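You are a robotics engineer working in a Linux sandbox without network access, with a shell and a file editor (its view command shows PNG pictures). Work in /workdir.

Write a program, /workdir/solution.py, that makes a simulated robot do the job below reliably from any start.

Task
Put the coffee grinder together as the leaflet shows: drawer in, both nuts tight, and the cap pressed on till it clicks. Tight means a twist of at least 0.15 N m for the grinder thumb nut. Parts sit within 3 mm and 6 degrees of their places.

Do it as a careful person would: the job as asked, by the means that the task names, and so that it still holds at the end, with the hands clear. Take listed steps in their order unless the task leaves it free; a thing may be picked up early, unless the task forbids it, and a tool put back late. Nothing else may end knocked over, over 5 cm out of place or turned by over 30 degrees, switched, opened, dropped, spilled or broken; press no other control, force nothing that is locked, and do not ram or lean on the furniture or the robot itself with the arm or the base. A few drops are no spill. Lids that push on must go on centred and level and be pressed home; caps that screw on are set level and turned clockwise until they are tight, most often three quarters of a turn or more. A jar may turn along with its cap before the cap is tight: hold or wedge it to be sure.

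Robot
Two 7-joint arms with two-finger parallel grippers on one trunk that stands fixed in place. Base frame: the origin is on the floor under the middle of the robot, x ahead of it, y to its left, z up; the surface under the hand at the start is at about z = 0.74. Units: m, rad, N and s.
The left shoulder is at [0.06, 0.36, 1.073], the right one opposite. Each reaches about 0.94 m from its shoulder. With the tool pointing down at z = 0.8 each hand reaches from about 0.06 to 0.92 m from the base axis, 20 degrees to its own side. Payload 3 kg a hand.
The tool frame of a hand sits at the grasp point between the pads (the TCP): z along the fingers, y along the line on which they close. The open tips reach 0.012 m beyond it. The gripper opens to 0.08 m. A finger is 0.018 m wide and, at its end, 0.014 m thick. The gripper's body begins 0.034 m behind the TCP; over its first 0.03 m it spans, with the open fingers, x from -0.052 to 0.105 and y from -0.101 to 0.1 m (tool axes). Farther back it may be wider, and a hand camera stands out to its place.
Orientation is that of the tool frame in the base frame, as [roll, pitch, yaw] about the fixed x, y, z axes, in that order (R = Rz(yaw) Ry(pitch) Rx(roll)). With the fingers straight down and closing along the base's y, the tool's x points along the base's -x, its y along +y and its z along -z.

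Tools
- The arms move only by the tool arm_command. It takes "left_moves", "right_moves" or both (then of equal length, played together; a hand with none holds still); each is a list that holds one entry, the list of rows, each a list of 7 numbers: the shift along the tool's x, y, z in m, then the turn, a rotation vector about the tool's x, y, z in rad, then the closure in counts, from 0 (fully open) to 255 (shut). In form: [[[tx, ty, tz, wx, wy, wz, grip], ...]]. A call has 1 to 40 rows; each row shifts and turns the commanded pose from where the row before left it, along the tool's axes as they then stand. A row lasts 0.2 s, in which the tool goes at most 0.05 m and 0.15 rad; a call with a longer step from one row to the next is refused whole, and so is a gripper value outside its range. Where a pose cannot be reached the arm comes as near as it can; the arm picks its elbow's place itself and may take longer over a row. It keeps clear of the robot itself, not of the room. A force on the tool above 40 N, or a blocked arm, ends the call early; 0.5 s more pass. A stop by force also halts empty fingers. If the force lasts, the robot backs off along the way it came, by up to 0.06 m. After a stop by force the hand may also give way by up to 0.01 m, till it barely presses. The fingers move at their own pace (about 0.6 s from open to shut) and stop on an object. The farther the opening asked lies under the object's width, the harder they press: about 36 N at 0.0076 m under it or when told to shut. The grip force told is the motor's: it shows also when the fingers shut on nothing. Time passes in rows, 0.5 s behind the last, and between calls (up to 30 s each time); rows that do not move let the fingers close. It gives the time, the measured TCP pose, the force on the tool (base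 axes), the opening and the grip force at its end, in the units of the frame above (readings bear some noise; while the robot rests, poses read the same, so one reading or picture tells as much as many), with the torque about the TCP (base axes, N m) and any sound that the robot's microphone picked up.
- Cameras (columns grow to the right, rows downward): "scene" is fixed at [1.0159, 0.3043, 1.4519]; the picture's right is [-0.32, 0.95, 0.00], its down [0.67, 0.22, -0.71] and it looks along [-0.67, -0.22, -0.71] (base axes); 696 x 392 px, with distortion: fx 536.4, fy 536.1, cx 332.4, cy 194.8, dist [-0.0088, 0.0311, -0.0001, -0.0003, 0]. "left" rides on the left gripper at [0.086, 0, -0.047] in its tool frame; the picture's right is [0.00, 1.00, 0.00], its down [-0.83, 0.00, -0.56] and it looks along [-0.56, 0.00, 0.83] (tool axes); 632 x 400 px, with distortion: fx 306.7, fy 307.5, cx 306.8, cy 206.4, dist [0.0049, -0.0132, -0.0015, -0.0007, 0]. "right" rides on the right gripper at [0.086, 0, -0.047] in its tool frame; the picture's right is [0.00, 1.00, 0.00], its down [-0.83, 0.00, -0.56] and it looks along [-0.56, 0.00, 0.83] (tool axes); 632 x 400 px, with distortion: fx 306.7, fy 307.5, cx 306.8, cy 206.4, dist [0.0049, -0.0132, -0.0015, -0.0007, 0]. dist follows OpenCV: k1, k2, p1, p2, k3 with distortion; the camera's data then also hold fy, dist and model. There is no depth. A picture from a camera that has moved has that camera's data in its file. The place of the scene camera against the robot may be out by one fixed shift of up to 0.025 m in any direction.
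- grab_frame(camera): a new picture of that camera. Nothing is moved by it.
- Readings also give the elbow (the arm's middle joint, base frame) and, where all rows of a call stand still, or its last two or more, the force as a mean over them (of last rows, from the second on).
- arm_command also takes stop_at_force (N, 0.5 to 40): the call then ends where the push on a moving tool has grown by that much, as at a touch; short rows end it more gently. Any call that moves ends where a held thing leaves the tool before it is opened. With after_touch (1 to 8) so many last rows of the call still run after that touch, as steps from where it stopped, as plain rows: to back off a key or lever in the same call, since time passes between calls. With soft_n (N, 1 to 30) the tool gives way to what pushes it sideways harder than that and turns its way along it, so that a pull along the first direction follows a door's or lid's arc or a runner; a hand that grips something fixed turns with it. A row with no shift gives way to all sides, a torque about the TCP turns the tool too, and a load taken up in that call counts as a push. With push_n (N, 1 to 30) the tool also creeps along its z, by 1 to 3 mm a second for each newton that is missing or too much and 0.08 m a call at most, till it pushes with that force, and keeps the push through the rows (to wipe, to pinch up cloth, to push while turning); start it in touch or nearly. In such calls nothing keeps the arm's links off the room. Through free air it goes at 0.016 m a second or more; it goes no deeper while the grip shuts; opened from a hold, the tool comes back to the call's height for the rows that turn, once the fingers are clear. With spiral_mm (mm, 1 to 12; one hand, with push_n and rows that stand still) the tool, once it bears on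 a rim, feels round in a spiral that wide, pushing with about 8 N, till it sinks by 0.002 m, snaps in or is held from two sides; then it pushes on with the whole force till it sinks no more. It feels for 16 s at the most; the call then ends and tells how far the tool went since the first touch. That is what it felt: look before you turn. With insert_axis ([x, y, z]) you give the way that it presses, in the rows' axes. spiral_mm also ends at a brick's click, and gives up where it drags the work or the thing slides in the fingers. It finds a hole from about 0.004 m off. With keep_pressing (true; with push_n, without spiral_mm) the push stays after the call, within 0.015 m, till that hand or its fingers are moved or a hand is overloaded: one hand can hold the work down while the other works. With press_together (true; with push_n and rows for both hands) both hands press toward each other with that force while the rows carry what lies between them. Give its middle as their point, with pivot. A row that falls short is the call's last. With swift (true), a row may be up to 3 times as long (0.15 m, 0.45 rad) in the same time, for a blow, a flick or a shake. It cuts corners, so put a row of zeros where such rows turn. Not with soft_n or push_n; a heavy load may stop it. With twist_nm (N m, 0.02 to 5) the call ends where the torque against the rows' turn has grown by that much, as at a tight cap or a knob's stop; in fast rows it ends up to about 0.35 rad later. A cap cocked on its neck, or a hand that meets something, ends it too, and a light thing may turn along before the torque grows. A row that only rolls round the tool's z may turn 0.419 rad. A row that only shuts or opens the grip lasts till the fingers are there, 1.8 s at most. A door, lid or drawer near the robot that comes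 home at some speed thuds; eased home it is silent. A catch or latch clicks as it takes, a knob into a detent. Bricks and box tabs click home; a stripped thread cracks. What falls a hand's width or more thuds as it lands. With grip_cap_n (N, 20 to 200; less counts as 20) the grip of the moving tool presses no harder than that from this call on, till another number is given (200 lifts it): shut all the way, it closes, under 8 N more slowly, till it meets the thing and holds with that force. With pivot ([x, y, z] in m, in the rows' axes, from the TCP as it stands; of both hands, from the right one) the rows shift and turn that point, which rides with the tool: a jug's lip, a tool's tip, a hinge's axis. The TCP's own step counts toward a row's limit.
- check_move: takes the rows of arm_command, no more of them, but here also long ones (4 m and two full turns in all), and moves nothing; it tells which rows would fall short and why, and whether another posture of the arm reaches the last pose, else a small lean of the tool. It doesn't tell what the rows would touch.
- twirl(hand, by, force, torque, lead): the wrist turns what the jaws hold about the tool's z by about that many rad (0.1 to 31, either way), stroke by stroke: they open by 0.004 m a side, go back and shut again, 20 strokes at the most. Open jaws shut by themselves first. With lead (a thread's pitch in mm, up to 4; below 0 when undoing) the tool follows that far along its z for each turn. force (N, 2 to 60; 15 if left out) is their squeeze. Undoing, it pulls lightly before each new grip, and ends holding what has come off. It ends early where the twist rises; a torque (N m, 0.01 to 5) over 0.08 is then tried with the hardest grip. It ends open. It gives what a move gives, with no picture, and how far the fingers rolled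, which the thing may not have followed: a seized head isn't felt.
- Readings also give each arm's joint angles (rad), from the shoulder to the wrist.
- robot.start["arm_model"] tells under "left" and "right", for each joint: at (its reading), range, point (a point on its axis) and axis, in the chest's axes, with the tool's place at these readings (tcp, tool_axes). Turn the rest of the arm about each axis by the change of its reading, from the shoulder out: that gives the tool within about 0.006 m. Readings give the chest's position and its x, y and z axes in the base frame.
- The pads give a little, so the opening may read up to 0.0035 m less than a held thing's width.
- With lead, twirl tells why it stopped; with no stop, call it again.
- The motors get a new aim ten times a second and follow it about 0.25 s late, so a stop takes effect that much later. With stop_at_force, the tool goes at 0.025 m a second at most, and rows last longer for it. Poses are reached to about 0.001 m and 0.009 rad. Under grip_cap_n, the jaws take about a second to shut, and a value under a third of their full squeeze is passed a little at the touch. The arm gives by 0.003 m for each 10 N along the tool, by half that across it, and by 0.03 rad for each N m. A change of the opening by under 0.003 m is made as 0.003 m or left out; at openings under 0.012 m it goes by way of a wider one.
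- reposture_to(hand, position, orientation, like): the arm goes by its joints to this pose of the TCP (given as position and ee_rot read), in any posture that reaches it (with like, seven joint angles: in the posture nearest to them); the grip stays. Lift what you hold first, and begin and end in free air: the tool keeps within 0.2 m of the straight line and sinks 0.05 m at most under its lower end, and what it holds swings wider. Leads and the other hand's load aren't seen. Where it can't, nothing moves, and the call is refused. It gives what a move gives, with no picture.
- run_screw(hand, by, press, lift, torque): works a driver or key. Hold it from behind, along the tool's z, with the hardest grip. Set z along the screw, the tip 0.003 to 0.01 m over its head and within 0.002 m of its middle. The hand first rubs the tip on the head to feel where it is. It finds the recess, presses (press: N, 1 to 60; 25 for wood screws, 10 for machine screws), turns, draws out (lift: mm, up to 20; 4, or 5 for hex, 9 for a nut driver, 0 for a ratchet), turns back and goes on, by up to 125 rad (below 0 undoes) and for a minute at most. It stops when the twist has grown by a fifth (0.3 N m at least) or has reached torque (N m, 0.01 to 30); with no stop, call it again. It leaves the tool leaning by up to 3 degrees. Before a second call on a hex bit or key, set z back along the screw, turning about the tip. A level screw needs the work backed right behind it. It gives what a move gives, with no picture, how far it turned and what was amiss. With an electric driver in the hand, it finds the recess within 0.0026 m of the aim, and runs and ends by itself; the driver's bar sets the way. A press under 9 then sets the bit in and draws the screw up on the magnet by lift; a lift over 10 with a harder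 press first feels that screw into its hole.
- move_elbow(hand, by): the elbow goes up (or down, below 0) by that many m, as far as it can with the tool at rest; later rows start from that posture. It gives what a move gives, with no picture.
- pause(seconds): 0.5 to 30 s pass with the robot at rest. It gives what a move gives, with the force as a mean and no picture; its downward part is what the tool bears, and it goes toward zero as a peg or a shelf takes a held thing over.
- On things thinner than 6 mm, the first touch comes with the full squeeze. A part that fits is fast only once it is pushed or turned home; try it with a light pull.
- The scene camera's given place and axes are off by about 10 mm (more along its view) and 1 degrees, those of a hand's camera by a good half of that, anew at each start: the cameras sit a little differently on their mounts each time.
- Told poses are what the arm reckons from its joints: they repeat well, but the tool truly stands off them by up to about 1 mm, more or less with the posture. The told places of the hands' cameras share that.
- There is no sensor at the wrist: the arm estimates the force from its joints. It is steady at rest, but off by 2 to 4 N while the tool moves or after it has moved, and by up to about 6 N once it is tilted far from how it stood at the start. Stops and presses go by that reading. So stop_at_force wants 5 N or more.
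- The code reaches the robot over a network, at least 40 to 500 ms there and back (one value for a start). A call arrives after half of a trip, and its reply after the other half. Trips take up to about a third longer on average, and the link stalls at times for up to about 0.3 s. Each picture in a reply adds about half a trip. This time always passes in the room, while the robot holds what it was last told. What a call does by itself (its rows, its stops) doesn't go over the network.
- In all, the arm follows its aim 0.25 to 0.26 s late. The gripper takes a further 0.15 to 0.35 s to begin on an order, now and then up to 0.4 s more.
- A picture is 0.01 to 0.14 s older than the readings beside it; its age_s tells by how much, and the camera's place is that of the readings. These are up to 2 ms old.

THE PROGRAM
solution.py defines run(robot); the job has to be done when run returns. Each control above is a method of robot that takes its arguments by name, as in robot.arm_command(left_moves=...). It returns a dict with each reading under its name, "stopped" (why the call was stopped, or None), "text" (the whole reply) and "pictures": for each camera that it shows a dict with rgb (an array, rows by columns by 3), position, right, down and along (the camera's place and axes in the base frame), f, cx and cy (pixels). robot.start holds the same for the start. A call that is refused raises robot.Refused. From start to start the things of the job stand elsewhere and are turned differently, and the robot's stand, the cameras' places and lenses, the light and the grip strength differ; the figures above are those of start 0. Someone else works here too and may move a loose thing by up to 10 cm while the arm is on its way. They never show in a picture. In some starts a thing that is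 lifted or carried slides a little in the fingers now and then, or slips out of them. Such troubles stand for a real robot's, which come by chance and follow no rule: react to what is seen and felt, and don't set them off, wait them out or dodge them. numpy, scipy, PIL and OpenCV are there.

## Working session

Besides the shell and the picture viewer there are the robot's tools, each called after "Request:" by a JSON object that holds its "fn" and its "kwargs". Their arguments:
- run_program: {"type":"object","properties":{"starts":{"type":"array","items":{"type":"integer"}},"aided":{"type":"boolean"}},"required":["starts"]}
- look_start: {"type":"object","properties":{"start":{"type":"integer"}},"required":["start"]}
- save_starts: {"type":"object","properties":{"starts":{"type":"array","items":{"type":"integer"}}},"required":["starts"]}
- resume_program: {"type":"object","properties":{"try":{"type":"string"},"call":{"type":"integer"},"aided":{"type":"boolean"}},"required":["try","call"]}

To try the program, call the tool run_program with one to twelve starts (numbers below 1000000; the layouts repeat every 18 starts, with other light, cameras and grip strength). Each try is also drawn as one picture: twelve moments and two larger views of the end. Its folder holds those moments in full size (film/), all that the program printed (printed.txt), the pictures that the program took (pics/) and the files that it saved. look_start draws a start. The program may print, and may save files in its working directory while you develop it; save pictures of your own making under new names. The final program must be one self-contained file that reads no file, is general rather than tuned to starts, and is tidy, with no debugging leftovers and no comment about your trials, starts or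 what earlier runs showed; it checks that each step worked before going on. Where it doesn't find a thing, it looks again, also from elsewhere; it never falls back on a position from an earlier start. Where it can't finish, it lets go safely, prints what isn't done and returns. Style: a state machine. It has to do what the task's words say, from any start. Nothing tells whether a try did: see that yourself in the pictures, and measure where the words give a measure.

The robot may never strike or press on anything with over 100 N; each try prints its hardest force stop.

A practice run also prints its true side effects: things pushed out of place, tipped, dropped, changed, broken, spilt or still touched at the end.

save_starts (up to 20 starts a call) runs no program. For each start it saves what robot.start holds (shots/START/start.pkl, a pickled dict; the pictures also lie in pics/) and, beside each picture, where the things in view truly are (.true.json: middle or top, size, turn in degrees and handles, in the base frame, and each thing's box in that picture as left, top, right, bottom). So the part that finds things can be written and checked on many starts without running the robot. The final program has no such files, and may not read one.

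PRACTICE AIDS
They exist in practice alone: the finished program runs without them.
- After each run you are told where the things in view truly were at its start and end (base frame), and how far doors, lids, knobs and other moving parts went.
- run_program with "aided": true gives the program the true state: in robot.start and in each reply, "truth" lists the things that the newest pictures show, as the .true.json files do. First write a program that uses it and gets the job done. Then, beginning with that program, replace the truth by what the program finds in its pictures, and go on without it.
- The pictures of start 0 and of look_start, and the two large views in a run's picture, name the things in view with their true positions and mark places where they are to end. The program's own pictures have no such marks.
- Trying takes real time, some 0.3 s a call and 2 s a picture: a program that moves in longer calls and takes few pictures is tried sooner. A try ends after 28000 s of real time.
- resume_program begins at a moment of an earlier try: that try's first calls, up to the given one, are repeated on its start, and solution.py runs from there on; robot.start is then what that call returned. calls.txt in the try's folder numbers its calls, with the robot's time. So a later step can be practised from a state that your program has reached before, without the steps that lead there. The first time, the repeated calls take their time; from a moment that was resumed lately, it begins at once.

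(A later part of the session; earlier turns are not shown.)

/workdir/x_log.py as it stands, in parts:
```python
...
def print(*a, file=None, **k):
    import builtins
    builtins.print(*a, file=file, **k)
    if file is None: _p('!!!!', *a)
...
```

```bash
cd /workdir && cat src/c_sight.py src/b_views.py
```

```text
# ---------------------------------------------------------------------------------------------
# Fitting shapes to pictures
# ---------------------------------------------------------------------------------------------

PAINTS = ('green', 'red', 'brass', 'wood', 'dark', 'grey')


def ramp(value, zero, one):
    return np.clip((value - zero) / (one - zero), 0, 1)


def paint_shares(colours):
    """How well colours, given as shares of the table's, agree with each of PAINTS (0 to 1)."""
    colours = colours + 0.04
    light = colours.mean(-1)
    red, blue = np.log(colours[..., 0] / colours[..., 1]), np.log(colours[..., 2] / colours[..., 1])
    redness = ramp(red + blue, 0.2, 0.5)
    return np.stack([
        ramp(red, -0.04, -0.18), redness, ramp(blue, -0.3, -0.6),
        ramp(red - blue, 0.22, 0.45) * (1 - redness), ramp(light, 0.55, 0.3),
        ramp(abs(red - 0.03) + abs(blue), 0.45, 0.25) * ramp(light, 0.25, 0.45)], -1)


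def facing_points(shape, eye, step):
    """Painted points of a shape that an eye far off (in the shape's frame) sees, and their paints."""
    along = unit(shape.middle - eye)
    first = unit(np.cross(along, [0.6, 0.8, 0.01]))
    ticks = spread(-shape.radius, shape.radius, step)
    aims = shape.middle + grid(ticks, ticks).reshape(-1, 2) @ [first, np.cross(along, first)]
    rays = unit(aims - eye)
    reach, solid = shape.hit(np.tile(eye, (len(rays), 1)), rays)
    paints = np.array([PAINTS.index(s.paint) if s.paint else -1 for s in shape.solids])[solid]
    keep = np.isfinite(reach) & (paints >= 0)
    return eye + rays[keep] * reach[keep, None], paints[keep]


def seen_edges(body, view, scenery):
    """The body's edge points that the view sees (in the body's frame), their pixels and normals."""
    local, tangents = body.shape.edges(place(inverse(body.pose), view.pose[:3, 3]))
    points = place(body.pose, local)
    seen = view.sees(points, {body, *scenery})
    pixels = view.project(points[seen])
    run = view.project(place(body.pose, local[seen] + 1e-4 * tangents[seen])) - pixels
    return local[seen], pixels, unit(run[:, ::-1] * [-1, 1])


def seek_edges(view, pixels, normals, reach):
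    """Offset in pixels, along each normal, of the likeliest edge, and that edge's contrast."""
    steps = np.arange(-reach - 1, reach + 1.01, 0.5)
    line = pixels[:, None] + steps[None, :, None] * normals[:, None]
    aside = (normals[:, ::-1] * [-1.5, 1.5])[:, None]
    profile = sum(sample(view.image, line + k * aside, cv2.INTER_CUBIC) for k in (-1, 0, 1)) / 3
    rise = norm(profile[:, 2:] - profile[:, :-2])
    peaks = (rise[:, 1:-1] >= rise[:, 2:]) & (rise[:, 1:-1] > rise[:, :-2])
    merit = peaks * rise[:, 1:-1] * np.exp(-0.5 * (steps[2:-2] / reach) ** 2)
    rows, best = np.arange(len(pixels)), merit.argmax(1) + 1
    before, peak, after = rise[rows, best - 1], rise[rows, best], rise[rows, best + 1]
    offset = steps[best + 1] + 0.25 * (before - after) / np.minimum(before - 2 * peak + after, -1e-6)
    light = profile[rows, best + 1].mean(1) + 0.22 * view.eye.white.mean()
    return offset, np.where(merit.max(1) > 0, peak / light, 0)


def edge_matches(body, view, scenery, reach):
    """Edge points of the body with the pixels where they show, sought within reach (m)."""
    local, pixels, normals = seen_edges(body, view, scenery)
    if len(local) < 6:
        return None
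    span = max(1.5, reach / view.pixel_size(body.middle))
    offset, contrast = seek_edges(view, pixels, normals, span)
    return local, pixels + offset[:, None] * normals, normals, ramp(contrast, 0.03, 0.15), span


def leeway(shift, turn):
    """How far a pose may be off, along (mm) and about (degrees) three axes."""
    return np.r_[np.multiply(shift, MM), np.radians(turn)] + 1e-6


FLAT = leeway((30, 30, 0.6), (0.02, 0.02, 30))
MOUNT = leeway((2, 2, 2), (0.3, 0.3, 0.3))
POSTURE = leeway((0.25, 0.25, 0.25), (0.04, 0.04, 0.04))


def refine(bodies, views, scenery, doubt=FLAT, reaches=(2.5, 1.5, 1.0), frame=None, mounts=False):
    """Moves the bodies till their edges lie on those in the views.

    doubt is the leeway of their poses, in the given frame or else in a level one at each body's
    origin. With mounts, the cameras' mounts are corrected as well, and each view may be off by
    as much as the arm's reckoning is.
    """
    axes = np.eye(3) if frame is None else frame[:3, :3]
    pivots = {body: (body.pose if frame is None else frame)[:3, 3].copy() for body in bodies}
    eyes = list(dict.fromkeys(view.eye for view in views)) if mounts else []
    unknowns = [*bodies, *eyes, *(views if mounts else ())]
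    slots = {thing: 6 * i + np.arange(6) for i, thing in enumerate(unknowns)}
    doubts = np.concatenate([doubt] * len(bodies) + [MOUNT] * len(eyes) + [POSTURE] * len(views))
    stiffness = doubts[:6 * len(unknowns)] ** -2
    total = np.zeros(len(stiffness))
    for reach in reaches:
        pairs = [(body, view, edge_matches(body, view, scenery, reach * MM))
                 for body in bodies for view in views]
        for _ in range(4):
            system, pull = np.diag(stiffness), -stiffness * total
            for body, view, matches in pairs:
                if matches is None:
                    continue
                local, targets, normals, weights, span = matches
                points = place(body.pose, local)
                pixels = view.project(points)
                slope = np.stack([((view.project(points + 1e-5 * axis) - pixels) * normals).sum(1)
                                  for axis in np.eye(3)], 1) / 1e-5
                miss = ((pixels - targets) * normals).sum(1)
                rows = np.c_[slope @ axes, np.cross(points - pivots[body], slope) @ axes]
                columns = slots[body]
                if mounts:
                    camera = view.pose
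                    swing = np.cross(points - camera[:3, 3], slope)
                    moved = -np.c_[slope @ camera[:3, :3], swing @ camera[:3, :3]]
                    miss = miss + moved @ total[slots[view]]
                    rows, columns = np.c_[rows, moved, moved], np.r_[columns, slots[view.eye], slots[view]]
                weights = weights / (1 + (miss / (0.3 * span)) ** 2)
                system[np.ix_(columns, columns)] += (rows.T * weights) @ rows
                pull[columns] -= (rows.T * weights) @ miss
            step = np.linalg.solve(system, pull)
            total += step
            for body in bodies:
                shift, turn = step[slots[body]].reshape(2, 3) @ axes.T
                body.pose = pose_of(pivots[body] + shift, turn) @ pose_of(-pivots[body]) @ body.pose
                pivots[body] += shift
            for eye in eyes:
                eye.correction = eye.correction @ pose_of(*step[slots[eye]].reshape(2, 3))


def agreement(body, views, scenery):
    """How well the views bear out the body's edges and its paints (0 to 1 each), and how many
    edge points they see."""
    edges, paints = [np.zeros(0)], {}
    for view in views:
        local, pixels, normals = seen_edges(body, view, scenery)
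        if len(local) < 6:
            continue
        near = max(1.0, 0.5 * MM / view.pixel_size(body.middle))
        offset, contrast = seek_edges(view, pixels, normals, 2 * near)
        edges.append(ramp(contrast, 0.03, 0.09) * ramp(abs(offset), 1.3 * near, 0.7 * near))
        eye = place(inverse(body.pose), view.pose[:3, 3])
        points, kinds = facing_points(body.shape, eye, body.shape.radius / 16)
        points = place(body.pose, points)
        seen = view.sees(points, set(scenery) - {body})
        if seen.any():
            shares = paint_shares(view.colours(points[seen]))
            for kind in set(kinds[seen]):
                paints.setdefault(kind, []).extend(shares[kinds[seen] == kind, kind])
    edges = np.concatenate(edges)
    if not len(edges):
        return 0.0, 0.0, 0
    weights = np.sqrt([len(shares) for shares in paints.values()])
    paint = weights @ [np.mean(shares) for shares in paints.values()] / weights.sum() if paints else 1.0
    return edges.mean(), paint, len(edges)


class Sweep:
    """Maps of edges and paints at any height over a patch of the table, merged from some views."""

    CELL, LAYER = 1.5 * MM, 5 * MM

    def __init__(self, views, area, scenery=()):
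        self.views = views
        self.points = grid(*[np.arange(low, high, self.CELL) for low, high in area], [0.0])[:, :, 0]
        self.scenery = scenery
        self.layers = {}

    def layer(self, number):
        """Two maps of the edges' doubled direction, then one for each of PAINTS."""
        if number not in self.layers:
            points = self.points + (TABLE + number * self.LAYER) * UP
            size = points.shape[1::-1]
            sums, counts = 0, 0.35
            for view in self.views:
                coarse = points[::4, ::4]
                seen = view.sees(coarse.reshape(-1, 3), self.scenery).reshape(coarse.shape[:2])
                if not seen.any():
                    continue
                seen = cv2.resize(cv2.erode(seen.astype(np.float32), None), size)
                blur = 0.4 * self.CELL / view.pixel_size(coarse.reshape(-1, 3)).min()
                image = cv2.GaussianBlur(view.image, (0, 0), blur) / view.eye.white.astype(np.float32)
                colours = sample(image, view.project(points))
                shade = np.log(colours + 0.25)
                dx = cv2.Sobel(shade, cv2.CV_32F, 0, 1, scale=0.125)
                dy = cv2.Sobel(shade, cv2.CV_32F, 1, 0, scale=0.125)
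                xx, yy, xy = (dx * dx).sum(2), (dy * dy).sum(2), (dx * dy).sum(2)
                edges = np.dstack([yy - xx, -2 * xy]) / (xx + yy + 0.07 ** 2)[..., None]
                sums = sums + np.dstack([edges, paint_shares(colours)]) * seen[..., None]
                counts = counts + seen[..., None]
            merged = np.broadcast_to(sums / counts, points.shape[:2] + (2 + len(PAINTS),))
            self.layers[number] = np.ascontiguousarray(merged.transpose(2, 0, 1), np.float32)
        return self.layers[number]

    @staticmethod
    def stencil(body):
        """What the body shows from above: edge points with directions, and weighted paint points."""
        eye = body.middle + 0.4 * UP
        local_eye = place(inverse(body.pose), eye)
        points, tangents = body.shape.edges(local_eye)
        points, tangents = place(body.pose, points), tangents @ body.pose[:3, :3].T
        keep = np.flatnonzero(~body.hides(points, eye) & (abs(tangents[:, 2]) < 0.5))
        keep = keep[::1 + len(keep) // 90]
        inside, paints = facing_points(body.shape, local_eye, body.shape.radius / 9)
        inside = place(body.pose, inside)
        counts = np.bincount(paints)
        weights = counts[paints] ** -0.5 / np.sqrt(counts).sum()
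        outside = inside[:, None] + 5 * MM * grid([-1, 1], [-1, 1], [0]).reshape(-1, 3)
        outside, around = outside.reshape(-1, 3), np.repeat(paints, 4)
        free = np.flatnonzero((cKDTree(body.cloud[:, :2]).query(outside[:, :2])[0] > 3.5 * MM)
                              & (around != PAINTS.index('grey')))
        free = free[::1 + len(free) // 40]
        return (points[keep], np.arctan2(tangents[keep, 1], tangents[keep, 0]),
                np.r_[inside, outside[free]], np.r_[paints, around[free]],
                np.r_[weights, np.full(len(free), -0.5 / max(len(free), 1))])

    def best_poses(self, body, allowed, count, period):
        """The likeliest poses of a body that rests as the given one does, but anywhere, at any yaw."""
        edges, directions, patches, paints, weights = self.stencil(body)
        centre = body.middle * [1, 1, 0]
        rows, columns = self.points.shape[:2]
        best, best_yaw = np.full((rows, columns), -1, np.float32), np.zeros((rows, columns))
        yaws = spread(0, period, 2.5 * self.CELL / body.shape.radius)[:-1]
        for yaw in yaws:
            marks = [(edges, np.zeros(len(edges), int), np.cos(2 * (directions + yaw)) / len(edges)),
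                     (edges, np.ones(len(edges), int), np.sin(2 * (directions + yaw)) / len(edges)),
                     (patches, 2 + paints, 0.6 * weights)]
            score = np.zeros((rows, columns), np.float32)
            for points, channels, factors in marks:
                points = place(level(-TABLE * UP, yaw), points - centre)
                cells = np.rint(points / [self.CELL, self.CELL, self.LAYER]).astype(int)
                for (i, j, k), channel, factor in zip(cells, channels, factors.astype(np.float32)):
                    score[max(-i, 0):rows - max(i, 0), max(-j, 0):columns - max(j, 0)] += factor * (
                        self.layer(k)[channel, max(i, 0):rows + min(i, 0), max(j, 0):columns + min(j, 0)])
            best_yaw[score > best] = yaw
            best = np.maximum(best, score)
        best[~allowed(self.points)] = -1
        poses = []
        for _ in range(count):
            cell = np.unravel_index(best.argmax(), best.shape)
            if best[cell] > 0.15:
                poses.append(level(self.points[cell], best_yaw[cell]) @ shifted(body.pose, -centre))
            best[norm(self.points - self.points[cell]) < 12 * MM] = -1
        return poses


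def find_leaflet(landmarks, views):
    """The leaning leaflet as a body: its origin is at the middle of its foot, y toward the parts."""
    points = landmarks[(landmarks[:, 2] > TABLE + 0.01) & (landmarks[:, 2] < TABLE + 0.3)]
    random, on_sheet = np.random.default_rng(0), np.zeros(len(points), bool)
    for _ in range(1500 if len(points) > 20 else 0):
        a, b, c = points[random.choice(len(points), 3, replace=False)]
        normal = unit(np.cross(b - a, c - a))
        near = abs((points - a) @ normal) < 3 * MM
        if 0.3 < abs(normal[2]) < 0.8 and abs(normal[1]) > 0.5 and near.sum() > on_sheet.sum():
            on_sheet = near
    if on_sheet.sum() < 20:
        raise Trouble('the leaflet was not found')
    points = points[on_sheet]
    middle = points.mean(0)
    normal = np.linalg.svd(points - middle, full_matrices=False)[2][2]
    normal *= np.sign(normal[2])
    ahead = unit(normal * [1, 1, 0])
    foot = middle * [1, 1, 0] + TABLE * UP + ahead * (middle[2] - TABLE) * normal[2] / (normal @ ahead)
    pose = level(foot, np.arctan2(-ahead[0], ahead[1])) @ pose_of(turn=(np.arcsin(normal[2]), 0, 0))
    sheet = Shape([Box(None, both(210), (-1, 0), (0, 306))], 2 * np.pi)
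    along = place(inverse(pose), points)[:, 0]
    low, high = np.percentile(along, [99, 1]) + [-0.22, 0.22]
    choices = [Body(sheet, pose @ pose_of((x, 0, 0))) for x in spread(low, high, 1.5 * MM)]
    return max(choices, key=lambda body: agreement(body, views, ())[0])


# ---------------------------------------------------------------------------------------------
# Pictures and the calibration of the hand cameras
# ---------------------------------------------------------------------------------------------

TABLE = 0.74
WORK_AREA = (0.18, 0.96), (-0.46, 0.40)


@dataclass(eq=False)
class Eye:
    """What is learnt about one hand camera."""
    correction: np.ndarray = field(default_factory=lambda: np.eye(4))
    white: np.ndarray = field(default_factory=lambda: np.full(3, 110.0))
    seats: list = field(default_factory=list)

    @property
    def seat(self):
        """The camera's told pose in the tool frame, averaged over the pictures so far."""
        seats = np.array(self.seats)
        return pose_of(seats[:, :3, 3].mean(0),
                       Rotation.from_matrix(seats[:, :3, :3]).mean().as_rotvec())


class View:
    """One picture, with the camera's pose and the fingers that stand in it."""

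    def __init__(self, eye, picture, tool, gap):
        axes = np.array([picture['right'], picture['down'], picture['along']], float).T
        self.told = pose_of(picture['position'], Rotation.from_matrix(axes).as_rotvec())
        self.eye = eye
        eye.seats.append(inverse(tool) @ self.told)
        self.tool = self.told @ inverse(eye.seat)
        self.foreground = [Body(Shape(finger_boxes(gap, 1.5), 0), self.tool)]
        self.focal = np.array([picture['f'], picture.get('fy', picture['f'])], float)
        self.centre = np.array([picture['cx'], picture['cy']], float)
        self.distortion = np.array(picture.get('dist', np.zeros(5)), float)
        self.rgb = np.ascontiguousarray(picture['rgb'])
        self.image = cv2.GaussianBlur(self.rgb.astype(np.float32), (0, 0), 0.6)
        self.size = np.array(self.rgb.shape[1::-1])
        self.features = None

    @property
    def pose(self):
        return self.told @ self.eye.correction

    def project(self, points):
        """Pixels of points in the base frame; far outside the picture for those out of sight."""
        local = place(inverse(self.pose), points)
        flat = local[..., :2] / np.maximum(local[..., 2:], 1e-6)
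        flat[np.abs(flat).max(-1) > 1.6] = 1.6
        x, y = flat[..., 0], flat[..., 1]
        k1, k2, p1, p2, k3 = self.distortion
        r = x * x + y * y
        gain = 1 + r * (k1 + r * (k2 + r * k3))
        bent = np.stack([x * gain + 2 * p1 * x * y + p2 * (r + 2 * x * x),
                         y * gain + 2 * p2 * x * y + p1 * (r + 2 * y * y)], -1)
        return bent * self.focal + self.centre

    def rays(self, pixels):
        """Unit rays through these pixels, in the camera's axes."""
        flat = (np.reshape(pixels, (-1, 1, 2)) - self.centre) / self.focal
        flat = cv2.undistortPoints(flat, np.eye(3), self.distortion)[:, 0]
        return unit(np.c_[flat, np.ones(len(flat))])

    def holds(self, pixels, border=3):
        return ((pixels >= border) & (pixels < self.size - 1 - border)).all(-1)

    def sees(self, points, scenery):
        """Which points are in the picture and hidden by nothing."""
        seen = self.holds(self.project(points))
        for body in (*self.foreground, *scenery):
            if seen.any():
                seen[seen] = ~body.hides(points[seen], self.pose[:3, 3])
        return seen

    def pixel_size(self, point):
        return norm(point - self.pose[:3, 3]) / self.focal[0]

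    def colours(self, points):
        """Colours at these points, as shares of the table's colour."""
        return sample(self.image, self.project(points)[:, None])[:, 0] / self.eye.white

    def keypoints(self):
        if self.features is None:
            grey = cv2.cvtColor(self.rgb, cv2.COLOR_RGB2GRAY)
            grey = np.clip(grey * (120.0 / grey.mean()), 0, 255).astype(np.uint8)
            sift = cv2.SIFT_create(2000, contrastThreshold=0.015, enable_precise_upscale=True)
            keys, descriptors = sift.detectAndCompute(grey, None)
            pixels = np.array([key.pt for key in keys])
            self.features = (self.rays(pixels), descriptors) if len(keys) > 1 else ([], None)
        return self.features


def sample(image, pixels, mode=cv2.INTER_LINEAR):
    return cv2.remap(image, pixels.astype(np.float32), None, mode, borderMode=cv2.BORDER_REPLICATE)


def matched_rays(first, second):
    (rays_a, descriptors_a), (rays_b, descriptors_b) = first.keypoints(), second.keypoints()
    if not len(rays_a) or not len(rays_b):
        return np.zeros((0, 3)), np.zeros((0, 3))
    good = [best for best, other in cv2.BFMatcher().knnMatch(descriptors_a, descriptors_b, k=2)
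            if best.distance < 0.75 * other.distance]
    return rays_a[[m.queryIdx for m in good]], rays_b[[m.trainIdx for m in good]]


def triangulate(first, second, rays_a, rays_b):
    """Where matched rays meet, and by how many pixels they miss each other."""
    pose_a, pose_b = first.pose, second.pose
    a, b = rays_a @ pose_a[:3, :3].T, rays_b @ pose_b[:3, :3].T
    base = pose_b[:3, 3] - pose_a[:3, 3]
    across_a, across_b = np.cross(unit(base), a), np.cross(unit(base), b)
    miss = (across_a * b).sum(1) / np.hypot(norm(across_a), norm(across_b))
    cosine = (a * b).sum(1)
    depth = (a @ base - cosine * (b @ base)) / np.maximum(1 - cosine ** 2, 1e-9)
    return pose_a[:3, 3] + a * depth[:, None], miss * first.focal[0], depth


def calibrate(views):
    """Corrects the cameras' mounts so that matched features agree; returns these as points."""
    pairs = []
    for first, second in itertools.combinations(views, 2):
        if norm(first.told[:3, 3] - second.told[:3, 3]) > 0.06:
            a, b = matched_rays(first, second)
            points, miss, depth = triangulate(first, second, a, b)
            keep = (abs(miss) < 20) & (depth > 0.13) & (points[:, 2] > TABLE - 0.15)
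            if keep.sum() >= 5:
                pairs.append((first, second, a[keep], b[keep]))
    if len(pairs) < 3:
        raise Trouble('the pictures share too few features to calibrate the cameras')
    eyes = list(dict.fromkeys(view.eye for view in views))
    doubt = np.tile([7 * MM] * 3 + [0.012] * 3, len(eyes))

    def misses(values):
        for eye, value in zip(eyes, (values * doubt).reshape(-1, 6)):
            eye.correction = pose_of(value[:3], value[3:])
        return np.concatenate([triangulate(*pair)[1] for pair in pairs] + [0.3 * values])

    values = np.zeros(len(doubt))
    for scale in (5, 2, 0.5):
        values = least_squares(misses, values, loss='cauchy', f_scale=scale).x
    misses(values)
    met = [triangulate(*pair) for pair in pairs]
    return np.vstack([points[abs(miss) < 1] for points, miss, _ in met])


def table_grid(step):
    return grid(*[np.arange(low, high, step) for low, high in WORK_AREA], [TABLE])[:, :, 0]


def balance_white(views, scenery):
    """Takes each camera's measure of colour from the grey table top."""
    points = table_grid(0.012).reshape(-1, 3)
    for eye in {view.eye for view in views}:
        colours = np.vstack([view.colours(points)[view.sees(points, scenery)]
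                             for view in views if view.eye is eye]) * eye.white
        greyish = (colours.max(1) < 1.45 * colours.min(1)) & (colours.min(1) > 20)
        if greyish.sum() > 100:
            eye.white = np.median(colours[greyish], 0)
```

```bash
cd /workdir && ls runs | tail -12; ls runs/020* ; cat lg; cat x_tw.py; cat dev.py; cat t_plan.py
```

```text
017_start49
017_start50
017_start51
018_start52
018_start53
018_start57
018_start60
019_start52
019_start53
019_start57
019_start60
020_start52
calls.pkl
calls.txt
film
film.png
log.txt
notes.pkl
pics
printed.txt
solution.py
#!/bin/bash
# compact log: one line per (call, name) for fits
python3 - "$@" <<'P'
import sys,re
L=open(f'/workdir/runs/{sys.argv[1]}/log.txt').read().splitlines(); lo=int(sys.argv[2]) if len(sys.argv)>2 else 0; hi=int(sys.argv[3]) if len(sys.argv)>3 else 10**6; out=[];last=None
for l in L:
    m=re.match(r'(\d+) ',l); c=int(m.group(1)) if m else lo
    l=re.sub(r'hardest press of base, trunk or arm so far: \d+ N|stops so far: \d+','',l)
    if not lo<=c<=hi or ' search ' in l or l.rstrip().endswith('text:'): continue
    l=re.sub(r' +',' ',l).replace('[ ','[').replace(' ]',']').replace('-0. ','0 ').replace('0. ','0 ').replace('true-mine ','')
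    m=re.match(r'(\d+) fit (\D+\d?) (\d\.\d\d)',l)
    if m and last and last[0]==m.group(1,2):
        if float(m.group(3))>last[1]: out[-1]=l; last=(last[0],float(m.group(3)))
        continue
    last=(m.group(1,2),float(m.group(3))) if m else None; out.append(l)
print('\n'.join(x[:190] for x in out))
P
def _yaw(j):
    j.arm.look(); T=_TRUTH[0]; T=T['things'] if isinstance(T,dict) else T
    n=min([t for t in T if 'thumb' in t['name']],key=lambda t:norm(t['centre']-j.arm.tool[:3,3])); c=[t for t in T if t['name']=='grinder case']
    return n['yaw'],c[0]['yaw'] if c else None
def _tighten(self):
    arm,tools=self.arm,self.wrist_round(); print('tools',len(tools),_yaw(self)); start=tools[len(tools)//3]
    def trial(gap,tw,step=0.06,n=11):
        self.regrip(start,gap); arm.play([np.eye(4)]); m0=arm.read('moment')[2]; h0=heading_of(arm.tool)
        st=arm.play([pose_of(turn=(0,0,step))]*n,twist_nm=tw)
        return '%s%.2f/%.2f'%('S' if st else '-',wrap(h0-heading_of(arm.tool)),arm.read('moment')[2]-m0),st
    for tw in (0.1,0.15,0.2,0.3):
        print('free',tw,[trial(0.03,tw)[0] for _ in range(3)])
    for tw in (0.15,0.2,0.25,0.3,0.4):
        R=[trial(0,tw) for _ in range(3)]; print('grip',tw,[r[0] for r in R],_yaw(self),R[0][1])
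    self.regrip(start,0); arm.play([np.eye(4)]); m=[]
    for _ in range(24):
        arm.play([pose_of(turn=(0,0,0.045))]); m.append(round(arm.read('moment')[2]-np.mean(self.idle_twists),2))
    print('profile',[float(x) for x in m],_yaw(self))
    self.regrip(start,0); arm.roll(1.6); print('fast',_yaw(self))
    for tq in (0.17,0.3):
        self.regrip(start,0.03); arm.play([np.eye(4)])
        arm.call('twirl',hand=arm.name,by=2.0,force=60,torque=tq,lead=1.0); arm.aim=arm.tool
        print('twirl',tq,[l for l in arm.reading['text'].splitlines() if not l.startswith(('left','right','chest','truth'))],_yaw(self))
    return None
Job.tighten=_tighten
import glob,pickle,time,json,sys
SRC=''.join(open(f).read() for f in sorted(glob.glob('/workdir/src/[a-z]_*.py')))
exec(compile(SRC,'SRC','exec'))
np.set_printoptions(precision=2,suppress=True,linewidth=170)
from lay import truth
from dv import hcat,vcat
def tool_of(r,h): return pose_of(r[h+'_position'],Rotation.from_euler('xyz',r[h+'_ee_rot']).as_rotvec())
def load_survey(path):
    eyes={'left':Eye(),'right':Eye()}
    return eyes,[View(eyes[l['hand']],l['pic'],tool_of(l['r'],l['hand']),l['r'][l['hand']+'_finger_gap']) for l in pickle.load(open(path,'rb'))]
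NAMES={'grinder case':('case',[0,-.002]),'grounds drawer':('drawer',[0,-.027]),'grinding ring':('ring',[0,0]),'grinder spindle':('spindle',[0,0]),'brass hopper':('hopper',[0,0]),'green bridge':('bridge',[0,0]),'black spacer':('spacer',[0,0]),'grinder crank':('crank',[-.0375,0]),'grinder thumb nut':('nut',[0,0]),'red dome cap':('cap',[0,0]),'spindle block':('block',[0,0]),'bridge rest':('rest',[0,0])}
def true_bodies(s):
    o=[]
    for t in truth(s):
        if t['name'] in NAMES:
            k,off=NAMES[t['name']]; o.append((k,Body(SHAPES[k],level([*t['centre'][:2],t['foot_top_z'][0]],np.radians(t['yaw']))@pose_of([*off,0]))))
    return o
def overlay(v,bodies,scenery=(),sc=3,pad=12,maxs=400):
    uv=[]
    for b in bodies:
        P,T=b.shape.edges(place(inverse(b.pose),v.pose[:3,3])); P=place(b.pose,P); uv.append(v.project(P[v.sees(P,list({*bodies,*scenery}))]))
    uv=np.vstack(uv)
    if not len(uv): return np.zeros((10,10,3),np.uint8)
    lo=np.clip(uv.min(0)-pad,0,None).astype(int); hi=np.minimum(uv.max(0)+pad,v.size).astype(int); sc=min(sc,maxs/max(hi-lo))
    im=cv2.resize(v.rgb[lo[1]:hi[1],lo[0]:hi[0],::-1],None,fx=sc,fy=sc,interpolation=cv2.INTER_CUBIC); im=(255*(im/255.)**0.7).astype(np.uint8)
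    for u in (uv-lo+.5)*sc-.5: cv2.circle(im,tuple(np.round(u*16).astype(int)),12,(255,0,255),-1,cv2.LINE_AA,4)
    return im
NOTES=[]
def note(*a): NOTES.append(a)
class FakeRobot:
    def __init__(s,n): s.start=pickle.load(open(f'/workdir/shots/{n}/start.pkl','rb'))
def pstr(p): return f"{p.name:8s} {p.arm.name[0]} tilt {np.degrees(np.arccos(-p.grasp[2,2])):.0f} drop {p.drop*1e3:.0f} cost {p.cost:.1f}" if p else 'None'
def show_scene(sc,poses=()):
    h=sc.relief().heights; h=cv2.dilate(h,disc(.0015)); im=np.dstack([np.clip((h-TABLE)*1500,0,195)+60*(h>TABLE+.001)]*3).astype(np.uint8); im[...,0]|=(sc.table*90).astype(np.uint8)
    for p,col in poses:
        for pts in ([[-.064,-.06,0],[.064,-.06,0],[.064,.064,0],[-.064,.064,0]],[[-.033,-.06,0],[.033,-.06,0],[.033,-.175,0],[-.033,-.175,0]]):
            i,j=Relief.cells(place(p,np.array(pts))); cv2.polylines(im,[np.c_[j,i].astype(np.int32)],True,col,2)
    return cv2.resize(im[::-1,::-1][:620,80:660],None,fx=.65,fy=.65,interpolation=cv2.INTER_AREA)

def unpack(d):
    v=View.__new__(View); vars(v).update({k:x for k,x in d.items() if k not in('png','correction','white','gap')}); v.eye=Eye(d['correction'],d['white']); v.rgb=cv2.imdecode(d['png'],-1)
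    v.image=cv2.GaussianBlur(v.rgb.astype(np.float32),(0,0),0.6); v.features=None; v.foreground=[Body(Shape(finger_boxes(d['gap'],1.5),0),v.tool)]; return v
def load_notes(run):
    N=pickle.load(open(f'/workdir/runs/{run}/notes.pkl','rb')); cache={}
    for n in N:
        n['views']=[cache.get(id(d)) or cache.setdefault(id(d),unpack(d)) for d in n['views']]; n['body']=Body(SHAPES[kind_of(n['name'])],n['pose']); n['others']=[Body(SHAPES[kind_of(k)],p) for k,p in n['things'].items() if k!=n['name']]
    return N

def load_snap(path):
    d=pickle.load(open(path,'rb')); sc=Scene.__new__(Scene); sc.things={n:Body(SHAPES[kind_of(n)],p) for n,p in d['things'].items()}; sc.fitted=d['fitted']
    sc.leaflet=Body(Shape([Box(None,both(210),(-1,0),(0,306))],2*np.pi),d['leaflet']); sc.table=cv2.imdecode(d['table'],-1); sc.ground=Relief((TABLE+cv2.imdecode(d['ground'],-1)/1e4).astype(np.float32))
    R=FakeRobot(0); R.start['arm_model']=d['model']; return sc,[Arm(R,'left'),Arm(R,'right')],d
from dev import *
import dev,__main__
ims=[]
for s in sys.argv[2:]:
    sc=pickle.load(open(f'v/scene{s}.pkl','rb'))
    for n,b in sc.things.items(): b.shape=SHAPES[kind_of(n)]
    R=FakeRobot(int(s.split('_')[0])); arms=[Arm(R,'left'),Arm(R,'right')]; NOTES.clear(); t=time.time()
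    moves=plan_workplace(sc,arms); P=[(k,x) for k,x in enumerate(NOTES) if x[0]=='place']; i=min(range(len(P)),key=lambda i:P[i][1][3])
    f=lambda N:' '.join(f"{x[1][:3]}:"+(f"{x[2].arm.name[0]}{np.degrees(np.arcsin(x[2].grasp[2,0])):.0f}={x[2].cost:.1f}" if x[2] else 'None') for x in N)
    print(s,'best %.1f at %d/%d'%(P[i][1][3],i,len(P)),[(n,(g[:2,3]*1e3).astype(int).tolist()) for n,g in moves],f(NOTES[(P[i-1][0]+1 if i else 0):P[i][0]]).replace('-0=','='),round(time.time()-t),'s',flush=True)
    for n,g in moves[:-1]: sc.things[n+' x']=Body(SHAPES[kind_of(n)],raised(g,.06))
    im=show_scene(sc,[(sc.case.pose,(0,255,0))]+([(moves[-1][1],(0,0,255))] if moves else [])); cv2.putText(im,str(s),(5,20),0,.7,(255,255,255),2); ims.append(im[:,20:300])
cv2.imwrite(sys.argv[1],hcat(ims))
```

```bash
cd /workdir && python3 - <<'P'
import pickle,numpy as np
np.set_printoptions(precision=2,suppress=True,linewidth=200)
for run in ('019_start53','019_start52','017_start49','017_start51'):
    C=pickle.load(open(f'runs/{run}/calls.pkl','rb')); seq=[];out=[]
    for n,k,r in C:
        if n!='arm_command': continue
        h='left' if 'left_moves' in k else 'right'; rows=k[h+'_moves'][0]
        if len(rows)==2 and rows[1][6]==255 and 0.1<rows[1][5]<0.3: seq.append((r[h+'_finger_gap']*1e3,r[h+'_moment'][2],r[h+'_grip_force']))
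        elif seq: out.append(np.array(seq)); seq=[]
    print(run)
    for s in out[:7]: print(' gap',np.round(s[:,0],1),'tw',s[:,1],'F',int(s[:,2].mean()))
C=pickle.load(open('runs/019_start60/calls.pkl','rb'))
for i,(n,k,r) in enumerate(C):
    ks=[x for x in r if not x.startswith(('left_','right_','chest','truth','text','t')) and 'stops so far' not in x and 'hardest' not in x and x not in('stopped',)]
    if ks and n!='grab_frame' and i>len(C)-40: print(i,n,r['stopped'],{x:str(r[x])[:200] for x in ks})
P
```

```text
019_start53
 gap [23.1 23.1 23.2 22.8 22.8 23.2 23.  23. ] tw [-0.09  0.14  0.03  0.1   0.08  0.03  0.04  0.24] F 24
 gap [23.2 22.8 23.2 23.1 22.8 23.2 23.  22.7] tw [-0.01  0.09  0.08  0.1   0.14  0.18  0.03  0.11] F 24
 gap [23.1 22.8 23.2 23.1 22.8 23.2 23.1 22.8] tw [ 0.07  0.2   0.04 -0.11  0.11  0.16  0.17  0.08] F 24
 gap [23.2 22.8 23.1 23.2 22.8 23.1 23.2 22.8] tw [0.15 0.11 0.16 0.   0.08 0.12 0.03 0.05] F 24
 gap [23.2 22.8 23.1 23.2 22.8 23.2 23.2 22.8] tw [ 0.26 -0.04  0.    0.05  0.07  0.29  0.06  0.18] F 24
 gap [23.2 22.8 23.  23.2 22.8 23.1 23.2 22.8] tw [-0.05 -0.1   0.07 -0.13 -0.22  0.2   0.05  0.  ] F 24
 gap [22.8 22.8 22.8 23.2 23.  23.  23.2 23. ] tw [-0.03  0.13  0.27  0.11 -0.07  0.18  0.08 -0.03] F 24
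019_start52
 gap [23.2 23.2 23.2 23.2 22.8 22.8 23.2 23.1] tw [-0.17 -0.22 -0.17 -0.12 -0.02  0.04  0.07 -0.21] F 22
 gap [23.2 23.2 23.  23.2 23.2 22.8 23.2 23.1] tw [ 0.07 -0.09 -0.07 -0.01  0.02 -0.13  0.08  0.04] F 21
 gap [23.2 23.2 22.8 23.2 23.2 22.8 23.2 23.1] tw [-0.08 -0.11 -0.08 -0.03  0.11  0.18  0.05 -0.08] F 22
 gap [23.1 23.2 22.8 23.2 23.2 22.8 23.2 23.2] tw [ 0.03 -0.15 -0.11  0.19  0.01 -0.16  0.1  -0.05] F 21
 gap [23.1 23.2 22.8 23.1 23.2 22.8 23.2 23.2] tw [ 0.13 -0.05 -0.11  0.04 -0.15  0.04 -0.08  0.05] F 21
 gap [23.1 23.2 22.8 23.2 23.2 22.8 23.2] tw [ 0.1   0.06 -0.05  0.16 -0.03  0.01  0.13] F 21
 gap [22.5 22.5 22.5 22.5 22.5 22.5 22.5 22.5] tw [ 0.04 -0.26 -0.17 -0.09 -0.12 -0.15 -0.04 -0.01] F 22
017_start49
 gap [22.8 22.4 22.4 22.4 23.2 22.4] tw [0.04 0.25 0.27 0.19 0.14 0.01] F 39
 gap [23.2 22.8 22.4 22.4 23.2 22.8 22.8] tw [0.07 0.16 0.13 0.2  0.28 0.03 0.31] F 39
017_start51
 gap [22.9 22.6 22.6 22.9 22.9 22.6 22.9 22.9] tw [ 0.04 -0.11  0.29  0.07  0.01  0.04  0.13  0.03] F 35
 gap [22.9 22.9] tw [0.09 0.1 ] F 35
 gap [22.6 22.6 22.6 22.6 22.9 22.6 22.9 22.9] tw [-0.09 -0.01  0.13  0.22  0.15 -0.03  0.35 -0.1 ] F 35
 gap [22.6] tw [0.28] F 34
9 move_elbow None {'right hand out of reach, approached as far as the arm can': 'row 1'}
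10 arm_command None {"right joints allow a turn about the tool's z of": '[4.363, -1.745]'}
12 arm_command None {"right joints allow a turn about the tool's z of": '[2.269, -4.538]'}
13 move_elbow None {'left hand out of reach, approached as far as the arm can': 'row 1'}
14 arm_command None {"left joints allow a turn about the tool's z of": '[2.793, -3.84]'}
16 move_elbow None {'left hand out of reach, approached as far as the arm can': 'row 1'}
17 arm_command None {"left joints allow a turn about the tool's z of": '[3.491, -2.618]'}
19 move_elbow None {'left hand out of reach, approached as far as the arm can': 'row 1'}
20 arm_command None {"left joints allow a turn about the tool's z of": '[2.793, -3.142]'}
22 arm_command None {"left joints allow a turn about the tool's z of": '[1.92, -4.014]'}
24 move_elbow None {'left hand out of reach, approached as far as the arm can': 'row 1'}
25 arm_command None {"left joints allow a turn about the tool's z of": '[4.363, -1.571]'}
27 arm_command None {"left joints allow a turn about the tool's z of": '[5.236, -1.047]'}
29 arm_command None {"left joints allow a turn about the tool's z of": '[4.189, -1.571]'}
31 arm_command None {'left hand out of reach, approached as far as the arm can': 'row 23 (row 23: the arm would meet the other arm; short by 0.03 m and 0.122 rad)', "left joints allow a turn about the tool's z of": '[2.793, -0.349]'}
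32 arm_command None {"left joints allow a turn about the tool's z of": '[2.793, -2.967]'}
33 move_elbow None {'left hand out of reach, approached as far as the arm can': 'row 1'}
34 arm_command None {"left joints allow a turn about the tool's z of": '[4.712, -4.189]'}
35 arm_command None {"left joints allow a turn about the tool's z of": '[5.236, -4.363]'}
36 arm_command None {"left joints allow a turn about the tool's z of": '[4.712, -4.014]'}
37 arm_command None {"left joints allow a turn about the tool's z of": '[5.061, -4.363]'}
38 arm_command None {"left joints allow a turn about the tool's z of": '[4.712, -4.189]'}
39 arm_command None {"left joints allow a turn about the tool's z of": '[5.061, -4.538]'}
40 arm_command None {"left joints allow a turn about the tool's z of": '[4.887, -4.014]'}
41 arm_command None {"left joints allow a turn about the tool's z of": '[5.061, -4.363]'}
42 move_elbow None {'left hand out of reach, approached as far as the arm can': 'row 1'}
43 arm_command None {"left joints allow a turn about the tool's z of": '[4.712, -4.189]'}
44 arm_command None {"left joints allow a turn about the tool's z of": '[5.061, -4.363]'}
45 arm_command None {"left joints allow a turn about the tool's z of": '[4.712, -4.189]'}
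46 arm_command None {"left joints allow a turn about the tool's z of": '[5.061, -4.538]'}
47 arm_command None {"left joints allow a turn about the tool's z of": '[4.887, -2.618]'}
```

```bash
cd /workdir && for r in 019_start52 019_start53; do echo $r; ./lg $r | grep " held \|left the tool\|!!!!" | cut -c1-150; done; grep -h "left the tool" runs/*/log.txt | wc -l; grep -l "left the tool" runs/*/log.txt
```

```text
019_start52
40 held drawer 0.90 [0 0.3 -0.1 0.4 0 0.] | [0.2 -0.1 -0.2] tilt 0 dyaw 0.2
43 held drawer 0.90 [0 0 0 0 0 0.] | [0.1 -0.4 -0.7] tilt 0 dyaw -0.4
64 held ring 0.81 [0.4 0.1 -0.1 0 0.2 -0.] | [0.9 0.5 -0.7] tilt 0
66 held ring 0.72 [0 0 0 0 0.1 -0.] | [0.8 0.2 -1.] tilt 0
82 held spindle 0.72 [-0.3 -0.4 0 0 0.1 0.] | [0.6 0.8 0.5] tilt 0
84 held spindle 0.88 [0.3 0.1 0 0 -0.2 -0.] | [0.1 0.6 0.2] tilt 1
100 held hopper 0.95 [-0.1 0 0.5 0 -0.6 0.] | [0.1 -1. -0.2] tilt 0
102 held hopper 0.89 [-0.1 0 0.2 0 0.1 -0.] | [0.1 -1.2 -0.6] tilt 1
119 held bridge 0.77 [-0.4 -0.4 -0.1 0 -0.3 -0.1] | [0.6 -0.5 -1.3] tilt 0 dyaw 0.0
121 held bridge 0.77 [0.1 0.1 0.1 0 0.1 0.1] | [0.8 -0.6 -1.] tilt 0 dyaw -0.1
125 held bridge 0.77 [0 0 0 0 -0.1 0.] | [0.8 0.1 -0.4] tilt 0 dyaw -0.1
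142 held nut 1 0.91 [0.2 0 0.1 0 0.1 0.] | [1.2 1.2 -0.8] tilt 1
144 held nut 1 0.91 [0 0 0 0 0 0.] | [0.6 0.9 -0.4] tilt 0
228 !!!! nut 1: it is not home yet
305 text: heard: thud stopped in row 11 (right hand): the held thing left the tool; the commanded pose is now the measured one
305 !!!! nut 2: the move was stopped: stopped in row 11 (right hand): the held thing left the tool; the commanded pose is now the measured one
316 !!!! nut 2: the nut is not at its seat
352 held nut 2 0.63 [0.2 0.1 0 0 0.1 0.] | [0.5 -0.1 -0.5] tilt 180
354 held nut 2 0.53 [-0.1 0 0 0 0.3 0.] | [0.1 0.2 -0.9] tilt 180
438 !!!! nut 2: it is not home yet
502 !!!! nut 2: it is not home yet
566 !!!! nut 2: it sits at its seat, but gave no sign of being fast
576 held spacer 0.90 [0 0.2 0.1 0 0.2 0.] | [0.7 0.6 0.3] tilt 0
578 held spacer 0.96 [-0.1 0 0.1 0 0.1 0.] | [0.3 1.1 0.2] tilt 0
594 held crank 0.78 [-0.2 0.1 0 0.1 -0.1 -0.] | [0.2 -0.6 -0.8] tilt 0 dyaw -0.1
596 held crank 0.83 [0 0 0 0 0 -0.] | [-0.2 0.2 -1.1] tilt 1 dyaw -0.5
612 held cap 0.51 [0.2 0 0 0 0 0.] | [0.4 1.1 0.] tilt 0
614 held cap 0.50 [-0.1 0 0 0 0 0.] | [0.2 0.2 0.2] tilt 0
621 !!!! cap: it is not home yet
019_start53
41 held case 0.77 [0.2 0.5 -0.4 -0.2 -0.2 0.] | [0.1 -0.3 -0.3] tilt 1 dyaw 0.2
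59 held drawer 0.84 [0 0.3 0 0.3 0.1 -0.1] | [0.8 1.7 -0.7] tilt 0 dyaw -0.2
62 held drawer 0.79 [0 0.1 -0.1 0.3 0 -0.] | [0.1 1.1 -0.6] tilt 0 dyaw -0.3
83 held ring 0.76 [0 0 -0.1 0 0.5 -0.] | [-0.4 0.2 -0.9] tilt 0
85 held ring 0.61 [-0.1 0 0 0 0.3 -0.] | [-0.4 1. -0.] tilt 1
101 held spindle 0.82 [0.4 -0.1 0 0 -0.1 0.] | [0.2 -0.2 0.5] tilt 0
103 held spindle 0.78 [0 0 0.1 0 0.2 -0.] | [-0.6 0.3 -0.3] tilt 0
119 held hopper 0.84 [0.3 -0.1 0.4 0 -0.7 -0.] | [0.3 0 -0.4] tilt 0
121 held hopper 0.88 [0.1 0.1 0.1 0 -0.2 -0.] | [0 0.5 -0.8] tilt 0
127 !!!! hopper: it is not home yet
137 held hopper 0.58 [-1. -0.1 -0.2 0 1.8 -0.] | [-0.3 1.4 -4.5] tilt 0
139 held hopper 0.58 [-0.2 -0.1 -0.1 0 0.5 -0.] | [-0.7 0.9 -4.] tilt 2
155 held bridge 0.71 [-0.2 0.1 0.1 0 0.1 -0.] | [0.5 0.8 -0.5] tilt 0 dyaw -179.5
157 held bridge 0.79 [0 0 0.1 0 0.2 -0.] | [0.7 1.5 -0.6] tilt 0 dyaw -179.9
161 held bridge 0.69 [0.2 0 0 0 0.1 -0.] | [0.5 0.7 -0.1] tilt 1 dyaw 179.6
178 held nut 1 0.82 [0 0.1 0 0 0 0.] | [0.3 0.3 -0.5] tilt 0
180 held nut 1 0.75 [0 0 0 0 0.1 0.] | [0.3 0.6 -0.1] tilt 0
186 !!!! nut 1: the fingers met something on the way to the nut
193 !!!! nut 1: it is not home yet
275 !!!! nut 1: it is not home yet
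341 !!!! nut 1: it sits at its seat, but gave no sign of being fast
354 held nut 2 0.61 [0.3 0.3 0 0 -0.1 -0.] | [-0.8 0.8 -0.2] tilt 0
356 held nut 2 0.61 [0 0 0 0 0 0.] | [-0.8 0.9 -0.7] tilt 0
437 held spacer 0.90 [0.2 0.1 0 0 0.1 0.] | [-0.3 1.5 -0.5] tilt 0
439 held spacer 0.90 [-0.1 0 0 0 0.1 0.] | [0.2 1.6 -0.5] tilt 0
455 held crank 0.63 [0.1 0.1 -0.1 0 0 0.] | [0.1 0.6 -1.4] tilt 0 dyaw 0.9
457 held crank 0.63 [0 0 0 0 0 0.] | [0.4 0.9 -1.6] tilt 0 dyaw 0.9
473 held cap 0.52 [0.1 -0.1 0 0 0 0.] | [-0.8 1.1 -0.7] tilt 0
475 held cap 0.48 [0 0 0 0 0 -0.] | [0.1 1.1 -0.6] tilt 0
482 !!!! cap: it is not home yet
2
runs/019_start52/log.txt
```

```bash
cd /workdir && ./lg 019_start52 296 356 | grep -v "feel short\|fit case\|elbow\|shift" | cut -c1-170; sed -n 300,308p runs/019_start52/calls.txt | cut -c1-200; python3 - <<'P'
import pickle,numpy as np
np.set_printoptions(precision=3,suppress=True,linewidth=200)
C=pickle.load(open('runs/019_start52/calls.pkl','rb'))
for i in range(299,307):
    n,k,r=C[i]
    if n!='grab_frame': print(i+1,n,r['t'],r['right_position'],r['right_finger_gap'],len(k.get('right_moves',[[]])[0]))
    T=r.get('truth')
    if T:
        T=T['things'] if isinstance(T,dict) else T
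        print('   ',[(np.round(t['centre'],3),t.get('tilt')) for t in T if 'thumb' in t['name']])
P
```

```text
297 fit nut 2 0.75 [297.4 109.3 740 0 0 -4.1] | [-0.4 -0.3 -0.1] tilt 0
300 fit nut 2 0.72 [297.2 109.4 740.2 0 0 -8.6] | [-0.2 -0.4 -0.2] tilt 0
300 miss [0 0 -0.3]
303 == insert nut 2 t 645.7 real 2552
305 text: heard: thud stopped in row 11 (right hand): the held thing left the tool; the commanded pose is now the measured one
305 !!!! nut 2: the move was stopped: stopped in row 11 (right hand): the held thing left the tool; the commanded pose is now the measured one
305 == recover nut 2 t 650.4 real 2571
311 == check nut 2 t 663.4 real 2599
312 fit nut 2 0.04 [461.8 -65.2 871.8 0.6 -0.2 -175.4] | [100.2 7.1 -11.8] tilt 0
316 fit nut 2 0.04 [462.2 -66.2 867.7 0.8 1.2 -175.3] | [99.8 8.3 -7.7] tilt 0
316 !!!! nut 2: the nut is not at its seat
316 == recover nut 2 t 676.4 real 2627
317 == survey nut 2 t 680.8 real 2635
342 == choose nut 2 t 744.4 real 2825
342 == pick nut 2 t 744.4 real 2825
342 plan left tilt 0 drop 0 cost 0.6 
344 fit nut 2 0.52 [361.1 30.5 740 0 0 -2.4] | [-0.1 -0.5 0.] tilt 180
347 fit nut 2 0.48 [361.1 30.6 740.1 0 0 5.5] | [-0.1 -0.6 -0.1] tilt 180
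347 miss [0.2 -0.3 -0.]
350 == insert nut 2 t 788.5 real 2913
352 held nut 2 0.63 [0.2 0.1 0 0 0.1 0.] | [0.5 -0.1 -0.5] tilt 180
354 held nut 2 0.53 [-0.1 0 0 0 0.3 0.] | [0.1 0.2 -0.9] tilt 180
356 entered 124.72364905189758
300 641.4 s grab_frame
301 643.3 s arm_command
302 643.8 s grab_frame
303 645.7 s arm_command
304 647.3 s move_elbow
305 650.4 s arm_command
306 652.0 s arm_command
307 655.2 s arm_command
308 658.0 s arm_command
    [(array([ 0.562, -0.058,  0.867]), 0), (array([0.297, 0.109, 0.747]), 0)]
301 arm_command 643.3 [0.2972, 0.1096, 0.7561] 0.023 1
    [(array([ 0.562, -0.058,  0.867]), 0), (array([0.297, 0.109, 0.747]), 0)]
    [(array([ 0.562, -0.058,  0.867]), 0), (array([0.297, 0.109, 0.747]), 0)]
303 arm_command 645.7 [0.2974, 0.1096, 0.7758] 0.023 3
    [(array([ 0.562, -0.058,  0.867]), 0), (array([0.297, 0.109, 0.767]), 0)]
304 move_elbow 647.3 [0.2972, 0.1098, 0.7757] 0.023 0
    [(array([ 0.562, -0.058,  0.867]), 0), (array([0.297, 0.11 , 0.767]), 0)]
305 arm_command 650.4 [0.418, -0.0003, 0.9368] 0.0 15
    [(array([ 0.562, -0.058,  0.867]), 0), (array([0.362, 0.029, 0.749]), 170)]
306 arm_command 652.0 [0.4181, -0.0004, 0.9368] 0.037 1
    [(array([ 0.562, -0.058,  0.867]), 0), (array([0.361, 0.03 , 0.747]), 180)]
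307 arm_command 655.2 [0.4178, -0.0005, 0.987] 0.037 11
    [(array([ 0.562, -0.058,  0.867]), 0), (array([0.361, 0.03 , 0.747]), 180)]
```

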